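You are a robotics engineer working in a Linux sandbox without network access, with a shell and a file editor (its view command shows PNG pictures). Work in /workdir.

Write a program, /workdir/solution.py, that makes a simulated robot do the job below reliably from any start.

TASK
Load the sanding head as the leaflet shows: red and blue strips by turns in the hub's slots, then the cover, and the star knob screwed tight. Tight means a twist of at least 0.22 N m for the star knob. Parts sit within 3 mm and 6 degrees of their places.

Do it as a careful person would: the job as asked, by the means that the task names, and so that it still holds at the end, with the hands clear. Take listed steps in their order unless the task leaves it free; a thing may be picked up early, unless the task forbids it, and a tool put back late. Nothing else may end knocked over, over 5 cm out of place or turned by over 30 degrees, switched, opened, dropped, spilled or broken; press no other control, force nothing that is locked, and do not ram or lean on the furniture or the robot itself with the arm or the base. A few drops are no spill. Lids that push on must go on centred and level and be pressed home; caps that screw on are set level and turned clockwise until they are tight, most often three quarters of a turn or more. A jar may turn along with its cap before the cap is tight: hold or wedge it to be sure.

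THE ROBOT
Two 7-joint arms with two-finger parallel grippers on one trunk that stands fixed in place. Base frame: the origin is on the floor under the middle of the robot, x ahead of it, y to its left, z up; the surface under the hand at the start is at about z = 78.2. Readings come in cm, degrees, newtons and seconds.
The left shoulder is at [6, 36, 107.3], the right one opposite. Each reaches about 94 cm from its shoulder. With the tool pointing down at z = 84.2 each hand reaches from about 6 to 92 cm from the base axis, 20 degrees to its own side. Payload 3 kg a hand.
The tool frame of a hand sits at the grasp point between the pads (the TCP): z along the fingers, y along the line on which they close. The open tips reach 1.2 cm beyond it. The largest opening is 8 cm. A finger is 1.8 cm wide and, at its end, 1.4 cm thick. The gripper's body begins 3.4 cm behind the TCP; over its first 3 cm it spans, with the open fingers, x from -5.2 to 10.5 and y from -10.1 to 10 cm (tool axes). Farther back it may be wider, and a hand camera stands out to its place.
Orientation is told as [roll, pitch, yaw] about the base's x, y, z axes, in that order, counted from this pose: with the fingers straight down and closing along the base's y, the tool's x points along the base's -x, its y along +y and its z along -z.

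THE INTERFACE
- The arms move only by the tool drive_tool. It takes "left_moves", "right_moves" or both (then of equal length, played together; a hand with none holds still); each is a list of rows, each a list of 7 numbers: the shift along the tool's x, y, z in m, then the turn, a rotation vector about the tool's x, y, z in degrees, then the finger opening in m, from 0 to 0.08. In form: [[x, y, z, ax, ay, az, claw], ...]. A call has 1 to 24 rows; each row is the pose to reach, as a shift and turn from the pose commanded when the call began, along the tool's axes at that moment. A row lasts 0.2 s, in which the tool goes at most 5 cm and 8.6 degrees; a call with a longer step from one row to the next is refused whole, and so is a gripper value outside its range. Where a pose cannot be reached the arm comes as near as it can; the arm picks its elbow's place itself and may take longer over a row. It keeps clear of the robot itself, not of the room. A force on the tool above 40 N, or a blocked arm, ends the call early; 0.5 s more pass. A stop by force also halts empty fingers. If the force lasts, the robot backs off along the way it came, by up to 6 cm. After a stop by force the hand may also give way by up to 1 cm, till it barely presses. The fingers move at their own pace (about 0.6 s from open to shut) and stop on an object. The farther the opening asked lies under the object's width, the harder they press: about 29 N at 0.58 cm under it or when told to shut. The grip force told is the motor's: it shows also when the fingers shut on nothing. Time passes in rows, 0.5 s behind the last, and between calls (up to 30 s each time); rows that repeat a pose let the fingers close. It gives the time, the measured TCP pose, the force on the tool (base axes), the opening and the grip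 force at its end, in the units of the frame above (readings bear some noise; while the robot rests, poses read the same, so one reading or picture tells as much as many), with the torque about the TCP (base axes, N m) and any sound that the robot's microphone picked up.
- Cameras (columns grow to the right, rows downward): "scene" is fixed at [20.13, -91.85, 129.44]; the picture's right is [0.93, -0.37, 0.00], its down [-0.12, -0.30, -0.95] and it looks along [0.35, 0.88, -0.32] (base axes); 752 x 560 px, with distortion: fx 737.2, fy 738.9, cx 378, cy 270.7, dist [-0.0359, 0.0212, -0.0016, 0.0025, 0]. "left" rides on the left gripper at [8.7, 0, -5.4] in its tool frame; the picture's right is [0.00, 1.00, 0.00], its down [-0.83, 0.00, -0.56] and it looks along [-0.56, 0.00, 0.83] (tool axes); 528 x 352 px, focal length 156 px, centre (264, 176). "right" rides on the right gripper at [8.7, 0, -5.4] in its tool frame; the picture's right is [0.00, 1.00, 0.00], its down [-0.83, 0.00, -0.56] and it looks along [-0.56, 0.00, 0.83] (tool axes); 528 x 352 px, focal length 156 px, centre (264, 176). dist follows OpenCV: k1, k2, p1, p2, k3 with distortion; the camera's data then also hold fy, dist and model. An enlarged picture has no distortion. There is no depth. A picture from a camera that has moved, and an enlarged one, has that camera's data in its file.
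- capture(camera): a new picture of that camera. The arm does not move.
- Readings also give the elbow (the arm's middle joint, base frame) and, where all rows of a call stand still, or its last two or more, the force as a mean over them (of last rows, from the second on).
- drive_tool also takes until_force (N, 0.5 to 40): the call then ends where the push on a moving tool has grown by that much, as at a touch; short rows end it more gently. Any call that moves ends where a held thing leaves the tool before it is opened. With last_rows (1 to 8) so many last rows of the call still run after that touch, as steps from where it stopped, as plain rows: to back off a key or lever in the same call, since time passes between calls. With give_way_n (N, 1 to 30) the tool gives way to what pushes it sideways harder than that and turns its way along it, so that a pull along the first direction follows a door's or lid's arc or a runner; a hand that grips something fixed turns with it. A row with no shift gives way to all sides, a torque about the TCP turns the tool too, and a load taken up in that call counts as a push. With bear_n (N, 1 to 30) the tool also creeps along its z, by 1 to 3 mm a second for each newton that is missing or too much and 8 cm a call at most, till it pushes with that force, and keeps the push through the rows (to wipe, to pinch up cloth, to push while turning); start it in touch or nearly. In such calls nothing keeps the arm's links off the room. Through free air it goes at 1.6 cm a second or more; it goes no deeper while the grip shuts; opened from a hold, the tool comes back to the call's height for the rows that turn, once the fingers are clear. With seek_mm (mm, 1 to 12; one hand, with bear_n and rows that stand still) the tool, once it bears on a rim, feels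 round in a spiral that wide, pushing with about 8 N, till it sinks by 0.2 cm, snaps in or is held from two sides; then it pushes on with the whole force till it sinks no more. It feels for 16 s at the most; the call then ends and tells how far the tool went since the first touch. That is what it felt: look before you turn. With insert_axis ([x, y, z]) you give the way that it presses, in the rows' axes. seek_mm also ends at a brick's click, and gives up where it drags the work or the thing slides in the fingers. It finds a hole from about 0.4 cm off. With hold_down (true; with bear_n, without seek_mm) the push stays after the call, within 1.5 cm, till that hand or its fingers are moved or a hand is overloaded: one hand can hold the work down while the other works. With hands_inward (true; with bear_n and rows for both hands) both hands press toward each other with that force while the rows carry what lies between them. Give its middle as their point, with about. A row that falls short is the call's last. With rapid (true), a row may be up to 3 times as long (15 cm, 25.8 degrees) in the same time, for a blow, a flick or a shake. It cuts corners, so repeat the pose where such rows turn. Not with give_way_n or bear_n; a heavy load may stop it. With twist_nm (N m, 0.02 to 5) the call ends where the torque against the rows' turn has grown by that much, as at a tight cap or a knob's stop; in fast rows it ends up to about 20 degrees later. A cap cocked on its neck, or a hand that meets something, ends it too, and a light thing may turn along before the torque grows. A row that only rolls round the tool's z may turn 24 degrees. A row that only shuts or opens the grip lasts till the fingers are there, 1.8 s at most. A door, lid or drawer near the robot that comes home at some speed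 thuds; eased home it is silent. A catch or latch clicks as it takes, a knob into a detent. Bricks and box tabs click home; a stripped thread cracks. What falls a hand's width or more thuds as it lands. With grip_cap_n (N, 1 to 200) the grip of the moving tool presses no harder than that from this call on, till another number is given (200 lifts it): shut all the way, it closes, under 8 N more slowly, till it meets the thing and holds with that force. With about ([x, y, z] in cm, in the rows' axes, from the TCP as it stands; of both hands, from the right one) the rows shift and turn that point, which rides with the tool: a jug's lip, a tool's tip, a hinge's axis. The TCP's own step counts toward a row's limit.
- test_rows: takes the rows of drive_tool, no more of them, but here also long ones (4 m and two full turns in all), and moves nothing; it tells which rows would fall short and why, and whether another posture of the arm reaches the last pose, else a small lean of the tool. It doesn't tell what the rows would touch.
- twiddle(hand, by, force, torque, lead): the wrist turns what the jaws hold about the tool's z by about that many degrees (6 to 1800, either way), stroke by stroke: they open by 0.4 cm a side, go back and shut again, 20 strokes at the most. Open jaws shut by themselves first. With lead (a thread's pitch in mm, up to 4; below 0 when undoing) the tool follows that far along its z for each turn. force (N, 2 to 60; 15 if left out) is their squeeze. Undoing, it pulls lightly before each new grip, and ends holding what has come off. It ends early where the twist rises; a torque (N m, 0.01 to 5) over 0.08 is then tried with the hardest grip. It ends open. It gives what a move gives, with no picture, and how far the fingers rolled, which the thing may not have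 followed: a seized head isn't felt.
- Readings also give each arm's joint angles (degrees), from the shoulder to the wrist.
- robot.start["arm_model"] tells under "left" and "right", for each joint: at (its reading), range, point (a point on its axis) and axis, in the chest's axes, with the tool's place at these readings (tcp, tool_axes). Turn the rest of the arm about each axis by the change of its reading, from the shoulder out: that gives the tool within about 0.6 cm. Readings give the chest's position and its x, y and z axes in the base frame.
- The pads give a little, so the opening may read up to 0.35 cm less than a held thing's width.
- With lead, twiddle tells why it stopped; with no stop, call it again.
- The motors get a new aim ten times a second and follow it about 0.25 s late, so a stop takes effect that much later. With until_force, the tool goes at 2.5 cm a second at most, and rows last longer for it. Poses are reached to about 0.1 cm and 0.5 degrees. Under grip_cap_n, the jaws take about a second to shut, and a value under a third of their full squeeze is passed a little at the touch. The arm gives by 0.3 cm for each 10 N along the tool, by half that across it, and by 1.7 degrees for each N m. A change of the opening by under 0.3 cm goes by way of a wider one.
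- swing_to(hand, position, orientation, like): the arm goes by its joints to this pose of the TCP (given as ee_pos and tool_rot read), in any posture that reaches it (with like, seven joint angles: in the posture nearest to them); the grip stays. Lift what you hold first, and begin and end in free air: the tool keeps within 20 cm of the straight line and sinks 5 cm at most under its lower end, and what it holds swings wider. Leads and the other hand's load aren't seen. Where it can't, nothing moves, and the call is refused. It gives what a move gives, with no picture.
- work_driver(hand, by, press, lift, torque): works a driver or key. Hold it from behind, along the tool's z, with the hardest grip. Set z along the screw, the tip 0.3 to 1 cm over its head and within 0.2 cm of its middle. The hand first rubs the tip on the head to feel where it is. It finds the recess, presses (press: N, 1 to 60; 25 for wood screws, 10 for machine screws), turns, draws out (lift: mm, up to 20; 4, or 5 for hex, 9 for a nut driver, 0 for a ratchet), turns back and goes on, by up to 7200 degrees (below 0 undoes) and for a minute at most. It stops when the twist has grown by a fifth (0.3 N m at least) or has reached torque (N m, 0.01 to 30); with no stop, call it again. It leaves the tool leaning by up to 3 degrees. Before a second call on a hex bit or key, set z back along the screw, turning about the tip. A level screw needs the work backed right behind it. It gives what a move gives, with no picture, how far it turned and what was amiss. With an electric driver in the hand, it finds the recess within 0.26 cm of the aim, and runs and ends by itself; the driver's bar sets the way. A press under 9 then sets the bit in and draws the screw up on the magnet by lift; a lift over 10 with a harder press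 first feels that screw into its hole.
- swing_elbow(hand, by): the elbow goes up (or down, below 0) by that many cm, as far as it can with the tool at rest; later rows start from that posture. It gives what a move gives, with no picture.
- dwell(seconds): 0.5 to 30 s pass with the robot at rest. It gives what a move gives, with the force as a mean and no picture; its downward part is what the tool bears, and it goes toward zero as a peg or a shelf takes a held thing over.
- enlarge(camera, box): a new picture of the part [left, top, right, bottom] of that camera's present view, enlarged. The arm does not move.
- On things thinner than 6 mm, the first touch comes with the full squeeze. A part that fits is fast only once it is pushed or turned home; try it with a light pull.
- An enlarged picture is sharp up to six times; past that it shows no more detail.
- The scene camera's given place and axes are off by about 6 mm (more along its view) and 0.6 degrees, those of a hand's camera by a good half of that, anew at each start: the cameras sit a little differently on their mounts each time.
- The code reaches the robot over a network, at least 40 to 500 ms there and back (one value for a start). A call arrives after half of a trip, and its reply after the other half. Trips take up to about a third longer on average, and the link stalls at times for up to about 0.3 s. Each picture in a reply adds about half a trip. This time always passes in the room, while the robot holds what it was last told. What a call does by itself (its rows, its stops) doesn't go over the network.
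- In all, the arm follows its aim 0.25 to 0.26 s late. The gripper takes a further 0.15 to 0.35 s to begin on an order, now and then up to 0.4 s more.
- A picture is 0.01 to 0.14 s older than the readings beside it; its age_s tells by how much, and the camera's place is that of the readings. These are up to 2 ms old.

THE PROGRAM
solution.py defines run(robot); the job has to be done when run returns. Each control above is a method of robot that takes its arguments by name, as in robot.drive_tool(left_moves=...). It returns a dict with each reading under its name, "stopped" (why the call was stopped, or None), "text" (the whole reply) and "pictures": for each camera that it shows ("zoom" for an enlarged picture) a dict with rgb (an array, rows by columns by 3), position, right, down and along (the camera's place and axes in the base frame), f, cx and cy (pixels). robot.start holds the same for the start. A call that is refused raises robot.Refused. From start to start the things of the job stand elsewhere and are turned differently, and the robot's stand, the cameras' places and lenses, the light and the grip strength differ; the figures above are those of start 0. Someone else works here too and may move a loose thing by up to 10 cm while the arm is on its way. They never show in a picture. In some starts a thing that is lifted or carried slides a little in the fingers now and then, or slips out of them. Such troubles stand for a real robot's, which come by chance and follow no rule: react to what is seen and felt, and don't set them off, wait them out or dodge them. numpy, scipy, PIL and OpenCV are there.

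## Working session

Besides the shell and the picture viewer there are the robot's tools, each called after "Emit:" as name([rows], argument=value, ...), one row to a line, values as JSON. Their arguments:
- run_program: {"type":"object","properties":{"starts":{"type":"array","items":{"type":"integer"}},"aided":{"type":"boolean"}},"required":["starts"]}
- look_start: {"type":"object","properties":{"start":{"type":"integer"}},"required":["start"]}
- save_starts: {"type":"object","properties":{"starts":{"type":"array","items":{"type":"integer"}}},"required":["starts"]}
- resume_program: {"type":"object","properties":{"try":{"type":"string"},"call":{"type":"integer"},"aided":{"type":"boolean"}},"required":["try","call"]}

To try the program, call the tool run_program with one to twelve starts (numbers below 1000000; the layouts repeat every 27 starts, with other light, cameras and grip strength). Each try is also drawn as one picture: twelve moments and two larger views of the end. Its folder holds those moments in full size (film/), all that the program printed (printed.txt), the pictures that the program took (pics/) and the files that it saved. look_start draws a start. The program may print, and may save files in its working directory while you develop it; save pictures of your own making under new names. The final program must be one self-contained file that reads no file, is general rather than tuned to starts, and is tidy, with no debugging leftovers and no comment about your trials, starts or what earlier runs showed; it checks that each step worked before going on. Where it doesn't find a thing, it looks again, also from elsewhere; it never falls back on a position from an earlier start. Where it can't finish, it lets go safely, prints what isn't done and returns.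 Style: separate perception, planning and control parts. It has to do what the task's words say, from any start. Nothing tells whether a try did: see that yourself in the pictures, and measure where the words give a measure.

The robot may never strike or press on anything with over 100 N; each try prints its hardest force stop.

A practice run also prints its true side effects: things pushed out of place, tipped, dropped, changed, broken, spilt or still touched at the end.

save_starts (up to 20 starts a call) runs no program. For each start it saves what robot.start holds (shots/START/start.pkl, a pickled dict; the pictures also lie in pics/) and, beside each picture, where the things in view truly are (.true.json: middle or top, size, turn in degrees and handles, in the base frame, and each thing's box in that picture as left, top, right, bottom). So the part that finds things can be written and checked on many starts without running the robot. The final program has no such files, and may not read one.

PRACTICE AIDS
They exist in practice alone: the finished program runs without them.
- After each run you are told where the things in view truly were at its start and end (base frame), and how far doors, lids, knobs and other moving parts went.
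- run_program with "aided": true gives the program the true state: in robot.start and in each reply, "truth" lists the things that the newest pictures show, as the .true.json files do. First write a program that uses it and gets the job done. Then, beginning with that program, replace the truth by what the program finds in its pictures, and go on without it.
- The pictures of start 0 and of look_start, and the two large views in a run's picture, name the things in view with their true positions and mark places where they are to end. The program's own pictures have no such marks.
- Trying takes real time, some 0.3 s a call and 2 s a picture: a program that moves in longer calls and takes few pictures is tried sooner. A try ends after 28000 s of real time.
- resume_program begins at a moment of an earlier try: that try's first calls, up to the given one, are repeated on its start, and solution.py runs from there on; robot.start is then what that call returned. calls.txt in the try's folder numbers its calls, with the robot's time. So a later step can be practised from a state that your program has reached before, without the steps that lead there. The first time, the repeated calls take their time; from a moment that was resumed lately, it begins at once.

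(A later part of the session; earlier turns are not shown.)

```bash
cd /workdir && wc -l src/*.py && cat build.sh && cat src/c_planning.py
```

```text
  307 src/a_models.py
  512 src/b_perception.py
  572 src/c_planning.py
  182 src/d_control.py
  434 src/e_job.py
 2007 total
#!/bin/bash
cd /workdir; cat src/[a-e]_*.py > sol.py; cp sol.py solution.py; for f in "$@"; do cat $f >> solution.py; done


# =============================================================================
# Planning: what is known of the bench, and which hand moves which part how
# =============================================================================

# ---- What the arms reach -----------------------------------------------------

SIDES = ("left", "right")
SIGN = {"left": 1, "right": -1}
SHOULDERS = {side: np.array([6.0, 36.0 * SIGN[side], 107.3]) for side in SIDES}
UPPER_ARM, FOREARM, WRIST_OFFSET, HAND_LENGTH = 32.66, 39.28, 8.8, 20.7
FULL_REACH = UPPER_ARM + FOREARM + HAND_LENGTH + 1
FOREARM_CRANK = math.radians(12.1)
ROLL_MIDDLE, ROLL_LIMIT = 45.0, 150.0
CROSSING_LIMIT = 21.0        # how far a hand may go over to the side where the other one is parked
DOWN = turn(Y, 180)          # the tool with its fingers down and its camera toward the robot

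Posture = namedtuple("Posture", "wrist outward spare bend")


def posture(side, positions, axes):
    """How the arm stands, elbow up, with the TCP at these positions and the fingers along these axes."""
    forearm = flange = positions - HAND_LENGTH * axes - SHOULDERS[side]
    for _ in range(3):
        outward = unit(forearm - dot(forearm, axes)[..., None] * axes)
        outward *= np.sign(dot(outward, flange))[..., None]
        wrist = flange - WRIST_OFFSET * outward
        span = norm(wrist, axis=-1)
        cosine = np.clip((FOREARM ** 2 + span ** 2 - UPPER_ARM ** 2) / (2 * FOREARM * span), -1, 1)
        dip = (np.arccos(cosine) - np.arcsin(wrist[..., 2] / span) + FOREARM_CRANK)[..., None]
        forearm = unit(wrist * (1, 1, 0)) * np.cos(dip) - Z * np.sin(dip)
    bend = np.degrees(np.arctan2(dot(forearm, outward), dot(forearm, axes)))
    return Posture(wrist + SHOULDERS[side], outward, UPPER_ARM + FOREARM - span, bend)


def posture_at(side, tools):
    return posture(side, tools[..., :3, 3], tools[..., :3, 2])


def roll_of(side, tools):
    """How far the last joint is turned from the middle of its range; clockwise from above is positive."""
    outward = posture_at(side, tools).outward
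    angle = np.degrees(np.arctan2(dot(outward, tools[..., :3, 1]), -dot(outward, tools[..., :3, 0])))
    return wrapped(angle - ROLL_MIDDLE * SIGN[side])


def within_reach(side, position, axis, roll):
    """The tool at a position with this roll, its fingers leaning outward from `axis` if the reach needs that."""
    outward = unit((position - SHOULDERS[side]) * (1, 1, 0))
    axes = unit(axis + np.linspace(0, 0.9, 91)[:, None] * outward)
    postures = posture(side, position, axes)
    least = np.argmax(postures.spare >= min(1.0, postures.spare.max()))
    x, z = -postures.outward[least], axes[least]
    return frame(position, np.column_stack([x, np.cross(z, x), z])) @ turn(Z, roll + ROLL_MIDDLE * SIGN[side])


def eased(side, tool):
    """The tool pose, leaning outward if the reach needs that."""
    if posture_at(side, tool).spare > 0.1:
        return tool
    return within_reach(side, tool[:3, 3], tool[:3, 2], roll_of(side, tool))


def nearer_side(position):
    return min(SIDES, key=lambda side: norm(position - SHOULDERS[side]))


def reachable(position):
    return norm(position - SHOULDERS[nearer_side(position)]) < FULL_REACH


# ---- What is in the way ------------------------------------------------------

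FINGER_SKIN, HAND_SKIN = FINGER.skin(0.3), HAND.skin(1.0)
HEAD_UNDERSIDE = np.concatenate([round_about(-SLOT_DEPTH * Z, 8.0), round_about((BENCH_Z - HUB_TOP_Z) * Z, 6.0)])
WRIST_SKIN = np.array([-6.5 * tip[:3, 2] for tip in directions(12, 90)])


def finger_points(tool, opening):
    return np.concatenate([apply(tool @ pose, FINGER_SKIN) for pose in finger_poses(opening)])


def body_points(tool, wrist):
    return np.concatenate([apply(tool, HAND_SKIN), wrist + WRIST_SKIN])


def backed_off(tool, distance):
    """The tool drawn back from a part: as nearly upward as the part between the pads allows."""
    closing = tool[:3, 1]
    return frame(distance * unit(Z - closing[2] * closing)) @ tool


class Obstacles:
    """A relief with three margins: for fingers at work, for the hand at work, and for travel.

    `failures` are tool poses at which something went wrong before.
    """

    def __init__(self, relief, failures=()):
        self.tight, self.near, self.wide = (relief.widened(margin) for margin in (0.2, 0.6, 1.6))
        self.failures = failures

    def lift_to_travel(self, side, tool, opening, load=None):
        """How far the hand and its load have to rise to be well clear."""
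        points = [finger_points(tool, opening), body_points(tool, posture_at(side, tool).wrist)]
        if load:
            points.append(apply(tool @ load.pose, PART_SKINS[load.look]))
        return max(0.0, self.wide.overlap(np.concatenate(points)) + 1.0)


def route(side, start, goal, opening, load, obstacles):
    """Tool poses that lead up, across and down to the goal, with the last joint within its range."""
    ends = np.array([np.r_[pose[:2, 3], pose[:3, 2], roll_of(side, pose)] for pose in (start, goal)])
    count = 2 + int(max(norm(ends[1, :2] - ends[0, :2]) / 3, abs(ends[1, 5] - ends[0, 5]) / 6))
    level = max(start[2, 3], goal[2, 3])
    for _ in range(4):
        across = [within_reach(side, np.r_[step[:2], level], unit(step[2:5]), step[5])
                  for step in np.linspace(*ends, count)]
        lift = max(obstacles.lift_to_travel(side, pose, opening, load) for pose in across)
        if lift < 0.1:
            break
        level += lift
    climbs, sinks = (int(level > pose[2, 3] + 1.5) for pose in (start, goal))      # a repeated pose keeps a corner sharp
    return across[:1] * climbs + across + across[-1:] * sinks + [goal]


def parking_pose(side, tool=DOWN):
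    """Out of the other arm's way, with a roll not far from that of this tool pose."""
    position = np.array([42, 50 * SIGN[side], BENCH_Z + 26])
    return within_reach(side, position, -Z, np.clip(roll_of(side, tool), -60, 60))


def viewpoints(side, target, obstacles):
    """Three tool poses from which the hand's camera sees a point closely, from different sides."""
    poses = []
    for roll, aside in ((-105, 3), (0, -4), (105, 3)):
        pose = within_reach(side, np.r_[target[:2], max(target[2] + 7, BENCH_Z + 11)], -Z, roll)
        position = apply(pose, aside * Y)
        for _ in range(3):
            pose = within_reach(side, position, -Z, roll)
            position = position + obstacles.lift_to_travel(side, pose, 8.0) * Z
        poses.append(pose)
    return poses


def survey_poses(side, middle):
    """Six tool poses from which the hand's camera sees its half of the bench round a point."""
    near = [(-10, y, 21, 0) for y in (32, 20, 8)]
    far = [(3, y, 23, -15) for y in (8, 20, 32)]
    poses = [frame((middle[0] + x, middle[1] + y * SIGN[side], BENCH_Z + z)) @ turn(Y, pitch) @ DOWN
             for x, y, z, pitch in far + near]
    return [eased(side, pose) for pose in poses]


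# ---- What is known of the bench ----------------------------------------------

# `depth` is how far a part sinks into a seat or place, `leeway` how far short of that it may be let go,
# and `button` the point at which it can be pressed home.
Seat = namedtuple("Seat", "look pose depth leeway button")
Place = namedtuple("Place", "poses depth leeway seat", defaults=(0.0, 0.0, None))

SEATS = [Seat(BLUE if slot % 2 else RED, slot_seat(slot), SLOT_DEPTH, 3.0, (0.3, 0, STRIP_HEIGHT / 2))
         for slot in range(SLOTS)]
SEATS += [Seat(METAL, COVER_SEAT, STUD_HEIGHT, 0.0, (2.9, 0, -0.4)),
          Seat(BLACK, KNOB_SEAT, STUD_HEIGHT - COVER_HEIGHT, 0.7, None)]
COVER, KNOB = SLOTS, SLOTS + 1


def spins(step):
    return np.array([turn(Z, angle) for angle in range(0, 360, step)])


STRIP_FLIPS = np.array([np.eye(4), turn(X, 180)])
SYMMETRIES = {RED: STRIP_FLIPS, BLUE: STRIP_FLIPS, METAL: spins(15), BLACK: spins(60)}

# How a part can be left on the bench: attitude, step of the headings worth trying, and leeway.
STRIP_RESTS = [(turn(X, 90), 45, 1.2), (np.eye(4), 90, 0.0), (turn(Y, 90), 90, 0.0), (turn(Y, -90), 90, 0.0)]
RESTS = {RED: STRIP_RESTS, BLUE: STRIP_RESTS, METAL: [(np.eye(4), 360, 1.2), (turn(X, 78), 45, 0.0)],
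         BLACK: [(np.eye(4), 360, 0.0), (turn(X, 59), 45, 0.3), (turn(X, 90), 45, 0.0)]}


def in_pocket(thing):
    return thing.look in (RED, BLUE) and abs(thing.pose[2, 2]) > 0.97 and abs(thing.position[2] - POCKET_Z) < 0.4


class Bench:
    """The hub, the boards, the loose and the fitted parts, and the heights of all else."""

    def __init__(self):
        self.hub = None
        self.middle = None           # where the hub was found
        self.boards, self.loose, self.pockets, self.failures = [], [], [], []
        self.fitted = {}             # seat number: its part's pose in the hub's frame
        self.clutter = Relief()

    def fitted_part(self, seat):
        return part(SEATS[seat].look, self.hub.pose @ self.fitted[seat])

    def proud(self, seat):
        """How far above home a fitted part stands."""
        return self.fitted[seat][2, 3] - SEATS[seat].pose[2, 3]

    def things(self, but=None):
        """All known things, save the one that stands where `but` does."""
        things = [self.hub] + self.boards + self.loose + [self.fitted_part(seat) for seat in self.fitted]
        return [thing for thing in things
                if thing and not (but and thing.shape is but.shape and norm(thing.position - but.position) < 0.1)]

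    def obstacles(self, but=None):
        return Obstacles(self.clutter.widened(0.6).including(self.things(but)), self.failures)

    def overhung(self, thing):
        """Whether a part lies under a fitted one, so that it cannot be lifted straight up."""
        points = apply(thing.pose, PART_SKINS[thing.look])
        roof = Relief().including(map(self.fitted_part, self.fitted))
        return bool((roof.height(points[points[:, 2] < HUB_TOP_Z - SLOT_DEPTH - 0.2]) > BENCH_Z + 1).any())

    def open_seats(self, look):
        return [number for number, seat in enumerate(SEATS) if seat.look == look and number not in self.fitted]

    def loose_parts(self, look):
        return [thing for thing in self.loose if thing.look == look]

    def missing(self, look):
        return len(self.open_seats(look)) > len(self.loose_parts(look))

    def add(self, thing):
        """Note a part that was found: as fitted if it stands in an open seat, else as loose."""
        self.clutter = self.clutter.without([thing])
        for number in self.open_seats(thing.look):
            for pose in inv(self.hub.pose) @ thing.pose @ SYMMETRIES[thing.look]:
                offset = inv(SEATS[number].pose) @ pose
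                aligned = offset[2, 2] > 0.995 and (number >= SLOTS or offset[0, 0] > 0.98)
                if aligned and norm(offset[:2, 3]) < 0.5 and -0.5 < offset[2, 3] < SEATS[number].depth - 0.25:
                    self.fitted[number] = pose
                    return
        self.loose.append(thing)

    def note_pocket(self, thing):
        if in_pocket(thing) and all(norm(pose[:3, 3] - thing.position) > 2 for pose in self.pockets):
            self.pockets.append(frame((*thing.position[:2], POCKET_Z)) @ turn(Z, heading(thing.pose[:3, 0])))

    def seat_place(self, number):
        seat = SEATS[number]
        poses = self.hub.pose @ seat.pose @ (STRIP_FLIPS if number < SLOTS else spins(15))
        return Place(poses, seat.depth, seat.leeway, number)

    def stopovers(self, look, obstacles):
        """Free places where a part can be set down, to be taken up by another grasp or the other hand."""
        places = []
        if look in (RED, BLUE):
            places += [Place(pose @ STRIP_FLIPS, POCKET_DEPTH) for pose in self.pockets
                       if all(norm(thing.position - pose[:3, 3]) > (4.2 if in_pocket(thing) else 7.0)
                              for thing in self.loose)]
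        spots = lattice(self.middle[0] - (20, 25), [0, -8, 8, -16, 16], [BENCH_Z])
        patch = lattice(range(-3, 4), range(-3, 4), [0.1])
        free = [spot for spot in spots if obstacles.wide.overlap(spot + patch) < 0]
        for spot, (attitude, step, leeway) in itertools.product(free[:2], RESTS[look]):
            middle = frame(spot - part(look, attitude).corners[:, 2].min() * Z)
            places += [Place(middle @ spin @ attitude @ SYMMETRIES[look], 0.0, leeway) for spin in spins(step)]
        return places


# ---- How a part can be held --------------------------------------------------

# The tool's pose is in the part's frame; `grazing` fingers go on down until they touch what the part lies on.
Grasp = namedtuple("Grasp", "tool width opening cost grazing", defaults=(False,))

MAKESHIFT = 7.0              # the cost of grasps that serve only to take up a fallen part


def lowest_tip(attitude):
    """From the TCP to the middle of the fingertips' lowest edge."""
    corners = apply(attitude, lattice(both(0.88), [0], [1.17]))
    return corners[corners[:, 2] < corners[:, 2].min() + 0.01].mean(0)


def strip_grasps():
    for down in (DOWN, turn(Z, 180) @ DOWN):
        by_ends = turn(Z, 90) @ down
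        for lean, (x, z, cost) in itertools.product(range(-40, 41, 5), ((0.4, 1.6, 0.0), (1.3, 1.9, 0.7))):
            yield Grasp(frame((x, 0, z)) @ turn(Y, lean) @ down, 0.65, 1.7, cost)
        for lean in range(-60, 61, 5):
            yield Grasp(frame(2.05 * Z) @ turn(X, lean) @ by_ends, 5.15, 6.1, 3.0)
        for bearing, lean in itertools.product(range(-90, 91, 30), range(-45, 46, 15)):
            yield Grasp(turn(Y, bearing) @ frame(2.4 * Z) @ turn(Y, lean) @ down, 0.7, 1.8, MAKESHIFT)
        for edge, lean in itertools.product((-90, 90), range(-60, 61, 10)):
            yield Grasp(turn(Y, edge) @ frame(2.2 * Z) @ turn(X, lean) @ by_ends, 4.85, 5.8, MAKESHIFT)
        for face in (-90, 90):
            for z, lean in itertools.product((0, 1.7), [*range(-80, 0, 10), *range(0, 60, 5), 60, 70, 80]):
                tool = turn(X, -lean * np.sign(face)) @ by_ends
                cost = 5.0 if z and 30 <= lean < 60 else MAKESHIFT
                yield Grasp(frame(z * Z) @ turn(X, face) @ frame(-lowest_tip(tool)) @ tool, 5.15, 6.1, cost, True)
            for x, lean in itertools.product((-1.2, 0.2, 1.6), range(-80, 81, 10)):
                tool = turn(Y, lean) @ down
                yield Grasp(frame(x * X) @ turn(X, face) @ frame(-lowest_tip(tool)) @ tool, 4.85, 5.8, MAKESHIFT, True)


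def cover_grasps():
    for lean in range(-35, 36, 5):
        tool = turn(Y, lean) @ DOWN
        yield Grasp(frame((-0.18 - lowest_tip(tool)[2]) * Z) @ tool, 2.75, 4.2, 0.0)
    for lean in range(-180, 180, 6):
        yield Grasp(frame(-0.6 * Z) @ turn(Y, lean) @ frame(0.6 * Z) @ DOWN, 7.3, 8.0, 5.0)


def knob_grasps():
    leans = [*range(-170, -90, 10), *range(-90, 90, 5), *range(90, 181, 10)]
    for lean, (spin, width, cost) in itertools.product(leans, ((0, 3.5, 0.0), (30, 4.0, 1.0))):
        back = 0.2 if abs(lean) <= 90 else 0.8
        yield Grasp(frame(0.7 * Z) @ turn(Z, spin) @ turn(Y, lean) @ frame(back * Z) @ DOWN, width, 5.4, cost)


GRASPS = {RED: list(strip_grasps()), METAL: list(cover_grasps()), BLACK: list(knob_grasps())}
GRASPS[BLUE] = GRASPS[RED]
SCREWING = Grasp(frame(0.9 * Z) @ DOWN, 3.5, 5.4, 0.0)
BY_STUD = Grasp(frame(1.65 * Z) @ DOWN, 0.8, 3.0, 0.0)       # in the hub's frame


def pose_costs(side, tools, openings, rise, leeway, obstacles):
    """How awkward each tool pose is; infinite where the arm does not reach or the hand has no room."""
    low, high = posture_at(side, tools), posture_at(side, raised(tools, rise))
    spare, roll = np.minimum(low.spare, high.spare), np.abs(roll_of(side, tools))
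    lean = np.degrees(np.arccos(np.clip(-tools[..., 2, 2], -1, 1)))
    crossing = np.maximum(-SIGN[side] * tools[..., 1, 3], -SIGN[side] * low.wrist[..., 1])
    costs = np.minimum(lean ** 2 / 400, lean / 15) + 3 * np.exp(-spare) + np.exp(-spare / 10) + (roll / 140) ** 8
    costs += np.clip((25 - low.bend) / 10, 0, None)         # a straight wrist makes the roll unsure
    costs[(lean > 70) | (spare < 0.1) | (crossing > CROSSING_LIMIT)] = np.inf
    costs[(roll > ROLL_LIMIT) | (np.maximum(roll, 3 * lean) > 7 * low.bend)] = np.inf
    for failure in obstacles.failures:
        alike = np.abs(tools[..., :3, 1] @ failure[:3, 1]) * (tools[..., :3, 2] @ failure[:3, 2]) > 0.93
        costs += 3.0 * alike * (norm(tools[..., :3, 3] - failure[:3, 3], axis=-1) < 2)
    for index in map(tuple, np.argwhere(np.isfinite(costs))):
        tool = tools[index]
        fingers, body = finger_points(tool, openings[index[-1]]), body_points(tool, low.wrist[index])
        lift = max(0.0, obstacles.tight.overlap(fingers))
        shifts = [(backed_off(tool, distance) - tool)[:3, 3] for distance in (1, 2.5, 4.5) if abs(tool[2, 1]) > 0.1]
        if lift <= leeway and all(obstacles.near.overlap(body + shift) + 0.4 < lift for shift in [0] + shifts) \
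                and all(obstacles.tight.overlap(fingers + shift) < lift for shift in shifts):
            costs[index] += np.clip(obstacles.wide.overlap(body) + 1.0 - lift, 0, 2)
        else:
            costs[index] = np.inf
    return costs


def cheapest(tools, opening, rise, leeway, obstacles, extra):
    """The best hand and tool pose, with `extra` costs for each hand and pose; None if there is none."""
    costs = extra + np.array([pose_costs(side, tools, [opening] * len(tools), rise, leeway, obstacles)
                              for side in SIDES])
    side, index = np.unravel_index(costs.argmin(), costs.shape)
    return (SIDES[side], tools[index]) if np.isfinite(costs.min()) else None


def pressing_pose(bench, seat):
    """The hand and the tool pose with which a shut finger holds a fitted part down at home."""
    button = bench.hub.pose @ SEATS[seat].pose @ frame(SEATS[seat].button)
    attitudes = np.array([spin @ turn(Y, lean) @ DOWN for spin in spins(15) for lean in range(-30, 31, 10)])
    tools = np.array([button @ frame(-lowest_tip(attitude)) @ attitude @ frame(-0.7 * Y) for attitude in attitudes])
    askew = 3 * np.abs(attitudes[:, 0, 1])
    return cheapest(tools, 0.0, bench.proud(seat) + 1, 0.45, bench.obstacles(but=bench.fitted_part(seat)), askew)


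def screwing_pose(bench):
    """The hand and the tool pose that hold the threaded knob along its axis, with room to roll both ways."""
    knob = bench.fitted_part(KNOB)
    upright = frame((*bench.hub.position[:2], knob.position[2])) @ turn(Z, heading(knob.pose[:3, 0]))
    tools = upright @ SYMMETRIES[BLACK] @ SCREWING.tool
    rolls = np.array([np.abs(roll_of(side, tools)) / 60 for side in SIDES])
    return cheapest(tools, SCREWING.opening, 0.0, 0.0, bench.obstacles(but=knob), rolls ** 4)


# ---- Which hand takes which part, how, and where to --------------------------

Move = namedtuple("Move", "side thing start grasp place goal")
Drag = namedtuple("Drag", "side thing tool shift")
Carry = namedtuple("Carry", "side tool grasp shift")

HANDLING_COST = 6.0
HOPELESS = 1e4


class Access:
    """For each hand and grasp: the cheapest of a place's poses, and its cost."""

    def __init__(self, grasps, place, obstacles):
        tools = place.poses[:, None] @ np.array([grasp.tool for grasp in grasps])
        openings = [grasp.opening for grasp in grasps]
        costs = np.array([pose_costs(side, tools, openings, max(place.depth + 3.0, 4.5), place.leeway, obstacles)
                          for side in SIDES])
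        self.place, self.costs, self.choice = place, costs.min(1), costs.argmin(1)

    def pose(self, way):
        return self.place.poses[self.choice[way]]


def access_to(bench, thing, grasps, obstacles=None):
    place = Place(thing.pose @ SYMMETRIES[thing.look], POCKET_DEPTH)
    access = Access(grasps, place, obstacles or bench.obstacles(but=thing))
    access.costs[:, [grasp.grazing and abs(thing.pose[2, 1]) < 0.3 for grasp in grasps]] = np.inf
    if bench.overhung(thing):
        access.costs[:] = np.inf
    return access


def graspable(bench, thing, obstacles):
    return np.isfinite(access_to(bench, thing, GRASPS[thing.look], obstacles).costs).any()


def ordinary_grasps(look):
    return [grasp for grasp in GRASPS[look] if grasp.cost < MAKESHIFT]


def useful_grasps(bench, look):
    """The ordinary grasps, and the best makeshift ones for each strip that is out of its pocket."""
    grasps = ordinary_grasps(look)
    makeshift = [grasp for grasp in GRASPS[look] if grasp.cost >= MAKESHIFT]
    for thing in bench.loose_parts(look):
        if makeshift and not in_pocket(thing):
            costs = access_to(bench, thing, makeshift).costs.min(0)
            grasps += [makeshift[k] for k in np.argsort(costs)[:30] if np.isfinite(costs[k])]
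    return grasps


def first_moves(bench, look):
    """For each loose part that can be brought to a seat, the first move of its way there; the cheapest first."""
    grasps, things, obstacles = useful_grasps(bench, look), bench.loose_parts(look), bench.obstacles()
    fixed = HANDLING_COST + np.array([grasp.cost for grasp in grasps])
    starts = [access_to(bench, thing, grasps) for thing in things]
    seats = [Access(grasps, bench.seat_place(number), obstacles) for number in bench.open_seats(look)]

    def distances(sources, targets):
        return np.array([[norm((a.place.poses[0] - b.place.poses[0])[:3, 3]) for b in targets] for a in sources])

    def hops(sources, targets):
        costs = [[(a.costs + b.costs + fixed).min() for b in targets] for a in sources]
        return costs + distances(sources, targets) / 30

    def ways(stopovers):
        """Gives each part a seat; a part with no way gets the nearest, which so stays open beside it."""
        targets = seats + stopovers
        onward = np.where(np.eye(len(targets), len(seats)), 0, np.inf)          # by target and seat
        if stopovers:
            links = hops(stopovers, targets)[:, :, None]
            for _ in range(3):
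                onward[len(seats):] = (links + onward).min(1)
        totals = hops(starts, targets)[:, :, None] + onward                     # by part, first target and seat
        pairs = linear_sum_assignment(np.minimum(totals.min(1), HOPELESS + 3 * distances(starts, seats)))
        return [(totals[k, :, seat].min(), k, targets[totals[k, :, seat].argmin()]) for k, seat in zip(*pairs)]

    plans = ways([])
    if max(plans)[0] > 2.5 * HANDLING_COST:
        plans = ways([Access(grasps, place, obstacles) for place in bench.stopovers(look, obstacles)])
    for cost, k, target in sorted(plans):
        if np.isfinite(cost):
            way = np.unravel_index((starts[k].costs + target.costs + fixed).argmin(), target.costs.shape)
            yield Move(SIDES[way[0]], things[k], starts[k].pose(way), grasps[way[1]], target.place, target.pose(way))


def helpful_shifts(bench, thing):
    """Level shifts that bring a part to where it can be taken up, or else into more open ground; the best first."""
    obstacles = bench.obstacles(but=thing)
    crowding = Relief(cv2.GaussianBlur(np.minimum(obstacles.wide.heights, HUB_TOP_Z), (0, 0), 4.5 / Relief.CELL))
    body = apply(thing.pose, 0.8 * PART_SKINS[thing.look])
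    ground = bench.clutter.including([bench.hub] + bench.boards + [t for t in bench.loose if t is not thing])

    def blocked(shift):
        return np.mean(ground.height(body + shift) > body[:, 2] + 0.35)

    def awkwardness(shift):
        place = thing.position + shift
        stretch = norm(place - SHOULDERS[nearer_side(place)]) - 0.9 * FULL_REACH
        return crowding.height(place) + 0.04 * place[0] + max(0.0, stretch)

    shifts = [np.r_[polar(length, angle), 0] for length in (2.5, 5.0) for angle in range(0, 360, 15)]
    free = [shift for shift in shifts if max(blocked(share * shift) for share in (0.3, 0.6, 1)) < blocked(0) + 0.02]
    free.sort(key=awkwardness)
    yield from (shift for shift in free if graspable(bench, thing.at(frame(shift) @ thing.pose), obstacles))
    yield from (shift for shift in free if awkwardness(shift) < awkwardness(0) - 0.02)


def drag_clear(bench, thing):
    """A way to draw a part that cannot be taken up into the open, with shut fingers pressed on it; or None."""
    obstacles, top = bench.obstacles(but=thing), Relief().including([thing])
    spots = thing.position + lattice((-1.7, 0, 1.7), (-1.7, 0, 1.7), [0])
    tools = [frame(spot - lowest_tip(attitude)) @ attitude for spot in spots[top.height(spots) > BENCH_Z + 0.1]
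             for attitude in (spin @ turn(Y, lean) @ DOWN for spin in spins(15) for lean in range(-60, 61, 10))]
    if not tools:
        return None
    tools = np.array([raised(tool, top.overlap(finger_points(tool, 0.0))) for tool in tools])
    off_centre = norm(tools[:, :2] @ (0, 0, 1.17, 1) - thing.position[:2], axis=1) / 2

    def costs_at(side, poses):
        return pose_costs(side, poses, np.zeros(len(poses)), 2.0, 0.0, obstacles)

    at_start = {side: costs_at(side, tools) + off_centre for side in SIDES}
    for shift in helpful_shifts(bench, thing) if np.isfinite(list(at_start.values())).any() else ():
        options = []
        for side, costs in at_start.items():
            best = np.argsort(costs)[:min(150, np.isfinite(costs).sum())]
            along = sum(costs_at(side, frame(share * shift) @ tools[best]) for share in (0.25, 0.5, 0.75, 1))
            options += [(cost, side, k) for cost, k in zip(costs[best] + along / 4, best) if np.isfinite(cost)]
        if options:
            _, side, k = min(options)
            return Drag(side, thing, tools[k], shift)
    return None


def carry_head(bench, goal):
    """A way to carry the head, by its stud or by the knob, just over the bench to a new position; or None."""
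    if KNOB in bench.fitted:
        handles, grasp = bench.fitted_part(KNOB).pose @ SYMMETRIES[BLACK], SCREWING
    elif COVER not in bench.fitted:
        handles, grasp = bench.hub.pose @ spins(15), BY_STUD
    else:
        return None
    shift = goal - bench.hub.position
    obstacles = Obstacles(bench.clutter.including(bench.boards + bench.loose), bench.failures)
    underside = bench.hub.position + HEAD_UNDERSIDE
    leading = underside[HEAD_UNDERSIDE @ shift > 0]
    stations = [underside + shift + 0.2 * Z] + [leading + share * shift + Z for share in np.linspace(0.1, 1, 10)]
    if obstacles.near.overlap(np.concatenate(stations)) > 0:
        return None
    tools = np.concatenate([handles @ grasp.tool @ turn(Y, lean) for lean in range(-20, 21, 10)])
    at_goal = np.array([pose_costs(side, frame(shift) @ tools, [grasp.opening] * len(tools), 4.5, 0.0, obstacles)
                        for side in SIDES])
    way = cheapest(tools, grasp.opening, 4.5, 0.0, obstacles, at_goal)
    return way and Carry(*way, grasp, shift)


def make_room(bench, thing):
    """A way to carry the head away from a part that it shuts in; or None."""
    def distance(position):
        return norm((position - thing.position)[:2])

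    goals = [bench.middle + np.r_[polar(length, angle), 0] for length in (5, 10, 15) for angle in range(0, 360, 10)]
    goals = sorted((goal for goal in goals if distance(goal) > distance(bench.hub.position) + 3), key=distance)
    carry = next(filter(None, (carry_head(bench, goal) for goal in reversed(goals))), None)
    if carry:
        later = copy.copy(bench)
        later.hub = bench.hub.at(frame(carry.shift) @ bench.hub.pose)
        if any(first_moves(later, thing.look)) or drag_clear(later, thing):
            return carry
    return None


def soon_shut_in(bench, thing):
    """Whether no hand could take a part up any more once the slots are filled."""
    later = copy.copy(bench)
    later.fitted = {slot: SEATS[slot].pose for slot in range(SLOTS)}
    return np.isinf(access_to(later, thing, ordinary_grasps(thing.look)).costs).all()


def next_action(bench, looks):
    """What to do next for the loose parts of these looks, or None.

    The looks take their turns in order, but parts that have fallen or would be shut in go first, while there is room.
    """
    looks = [look for look in looks if bench.open_seats(look) and bench.loose_parts(look)]
    moves = {look: {move.thing: move for move in first_moves(bench, look)} for look in looks}

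    def options():
        for thing in itertools.chain(*map(bench.loose_parts, looks)):
            if not in_pocket(thing):
                yield moves[thing.look].get(thing) or drag_clear(bench, thing)
            elif soon_shut_in(bench, thing):
                yield moves[thing.look].get(thing)
        for look in looks:
            yield from moves[look].values()
            yield from (make_room(bench, thing) for thing in bench.loose_parts(look) if not in_pocket(thing))

    return next(filter(None, options()), None)
```

```bash
cd /workdir && cat src/d_control.py
```

```text
# =============================================================================
# Control: moving, gripping and taking pictures with one arm
# =============================================================================

ROWS_PER_CALL = 24
FULL_OPENING = 8.0
THREAD_LEAD_MM = 1.25


class Setback(Exception):
    """A step did not work out; the job looks again and plans anew."""


def between(start, goal, pace, turn_pace=7.0):
    """Poses along the straight way to the goal, one for each row."""
    step = inv(start) @ goal
    change = np.r_[step[:3, 3], rotation_vector(step)]
    count = max(1, math.ceil(max(norm(change[:3]) / pace, norm(change[3:]) / turn_pace)))
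    return [start @ nudge(change * (k + 1) / count) for k in range(count)]


class Arm:
    """One arm with its gripper and camera. Moves count from the measured pose, so errors do not add up."""

    def __init__(self, robot, side):
        self.robot, self.side = robot, side
        self._read(robot.start)
        self.lens = View(robot.start["pictures"][side])
        self.mount = inv(self.pose) @ self.lens.pose
        self.mount_error = np.eye(4)
        self.opening = min(self.width, FULL_OPENING)
        self.load = None             # the held part, with its pose in the tool's frame

    @property
    def held(self):
        return self.load.at(self.pose @ self.load.pose)

    @property
    def _downward(self):
        return (-self.pose[2, :3]).tolist()

    def _read(self, reply):
        position, angles, self.width, self.moment, self.elbow = (
            reply[f"{self.side}_{name}"] for name in ("ee_pos", "tool_rot", "width", "moment", "elbow"))
        self.pose = frame(position, Rotation.from_euler("xyz", angles, degrees=True).as_matrix()) @ DOWN

    def _call(self, control, **arguments):
        """Use one of the robot's controls; gives its reason if it stopped early."""
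        try:
            reply = getattr(self.robot, control)(**arguments)
        except self.robot.Refused as refusal:
            raise Setback(f"a move was refused: {refusal}") from refusal
        self._read(reply)
        if self.load and (self.width < 0.3 or "left the tool" in (reply["stopped"] or "")):
            lost, self.load = self.load, None
            raise Setback(f"the {NAMES[lost.look]} slipped out of the fingers")
        return reply["stopped"]

    def _play(self, poses, **options):
        """Run through the poses, a row each; gives the robot's reason if it stopped early."""
        for first in range(0, len(poses), ROWS_PER_CALL):
            batch = np.array(poses[first:first + ROWS_PER_CALL])
            rows = [np.r_[step[:3, 3] / 100, rotation_vector(step), self.opening / 100].tolist()
                    for step in inv(self.pose) @ batch]
            stopped = self._call("drive_tool", **{f"{self.side}_moves": rows}, **options)
            if stopped:
                return stopped
            distance, angle = gap(self.pose, batch[-1])
            if not options and (distance > 1.5 or angle > 3):
                raise Setback(f"the {self.side} arm fell short by {distance:.1f} cm and {angle:.0f} degrees")
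        return None

    def _through(self, legs):
        poses = [self.pose]
        for goal, pace in legs:
            poses += between(poses[-1], goal, pace)
        return poses[1:] + poses[-1:]

    # ---- Through free air ------------------------------------------------------

    def glide(self, *goals, pace=3.5):
        stopped = self._play(self._through((goal, pace) for goal in goals))
        if stopped:
            raise Setback(f"the {self.side} arm was stopped: {stopped}")

    def rise(self, height):
        self.glide(raised(self.pose, height), pace=1.2)

    def withdraw(self, distance):
        """Back away from what lies between or under the fingers."""
        self.glide(*(eased(self.side, backed_off(self.pose, share * distance)) for share in (0.5, 1.0)), pace=1.2)

    def travel(self, goal, obstacles, opening=None):
        """Go up, across and down to a pose; empty fingers take the new opening once they are clear."""
        if opening is not None:
            lift = obstacles.lift_to_travel(self.side, self.pose, max(opening, self.width))
            if lift > 0.8:
                self.glide(eased(self.side, raised(self.pose, lift)), pace=1.2)
            self.opening = opening
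        self.glide(*route(self.side, self.pose, goal, max(self.opening, self.width), self.load, obstacles))

    def raise_elbow(self):
        self._call("swing_elbow", hand=self.side, by=20)

    def open_to(self, opening):
        self.load, self.opening = None, opening
        self._play([self.pose])

    # ---- In touch ----------------------------------------------------------------

    def feel(self, legs, force):
        """Move along (pose, pace) legs until the tool meets something; tells whether it did."""
        return self._play(self._through(legs), until_force=force) is not None

    def insert(self, home, depth, short):
        """Lower the held part toward its home, feeling for the hole if need be; tells whether it went in.

        The hole is `depth` deep, and the hand is to stay `short` above home.
        """
        stages = [(depth - 0.6, 0.15), (short + 0.35, 0.4)] if depth > 1.2 else []
        if short == 0:
            stages.append((-0.35, 0.15))

        def height():
            return self.pose[2, 3] - home[2, 3]

        def lower():
            self.feel([(raised(home, level), pace) for level, pace in stages if level < height()], 7.0)

        self.glide(raised(home, max(depth, short) + 0.35), pace=1.0)
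        lower()
        if depth and height() > max(depth - 0.6, 0.8 * depth):
            self._play([self.pose] * 2, bear_n=8, seek_mm=4, insert_axis=self._downward)
            lower()
        beside = norm(self.pose[:2, 3] - home[:2, 3]) > 0.6
        return height() < max(short + 0.6, depth - 1.5) and not beside

    def holds_fast(self):
        """Whether the held part withstands a light pull."""
        level = self.pose[2, 3]
        return self.feel([(raised(self.pose, 0.9), 0.1)], 3.0) and self.pose[2, 3] < level + 0.3

    def drag(self, shift):
        """Draw along what the fingertips rest on."""
        self._play(between(self.pose, frame(shift) @ self.pose, 0.22), bear_n=4, insert_axis=self._downward)

    def carry(self, shift):
        """Lift something heavy a little, move it and set it down."""
        goal = frame(shift) @ self.pose
        self.glide(raised(self.pose, 2.2), pace=0.3)
        self.glide(raised(goal, 1.2), pace=0.8)
        self.feel([(raised(goal, -1.0), 0.2)], 18.0)

    def spin_down(self):
        """Turn what lies between the fingers down its thread; tells whether it then came to bear."""
        return any(self._call("twiddle", hand=self.side, by=900, force=20, torque=0.08, lead=THREAD_LEAD_MM)
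                   for _ in range(6))

    def tighten(self, wanted):
        """Turn on in small steps, pressing down so that the work stays put. Gives the twist reached, in N m."""
        self._play([self.pose] * 8, bear_n=20)
        twists = [0.0, 0.0]
        while len(twists) < 32 and min(twists[-2:]) < wanted:
            self._play([self.pose @ turn(Z, angle) for angle in (1, 2, 2)], bear_n=20)
            twists.append(-self.pose[:3, 2] @ self.moment)
        return min(twists[-2:])

    # ---- Pictures ------------------------------------------------------------------

    def look(self, points=None):
        """A view by the hand's camera: the whole picture, or enlarged so that it just takes in these points."""
        if points is None:
            picture = self.robot.capture(camera=self.side)["pictures"][self.side]
        else:
            self.lens.pose = self.pose @ self.mount @ self.mount_error
            pixels = np.clip(self.lens.project(points), 8, self.lens.size - 8)
            box = np.r_[pixels.min(0) - 8, pixels.max(0) + 8].astype(int).tolist()
            picture = self.robot.enlarge(camera=self.side, box=box)["pictures"]["zoom"]
        self.pose = camera_pose(picture) @ inv(self.mount)
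        return View(picture, self.mount_error, gripper_things(self.pose, self.width))
```

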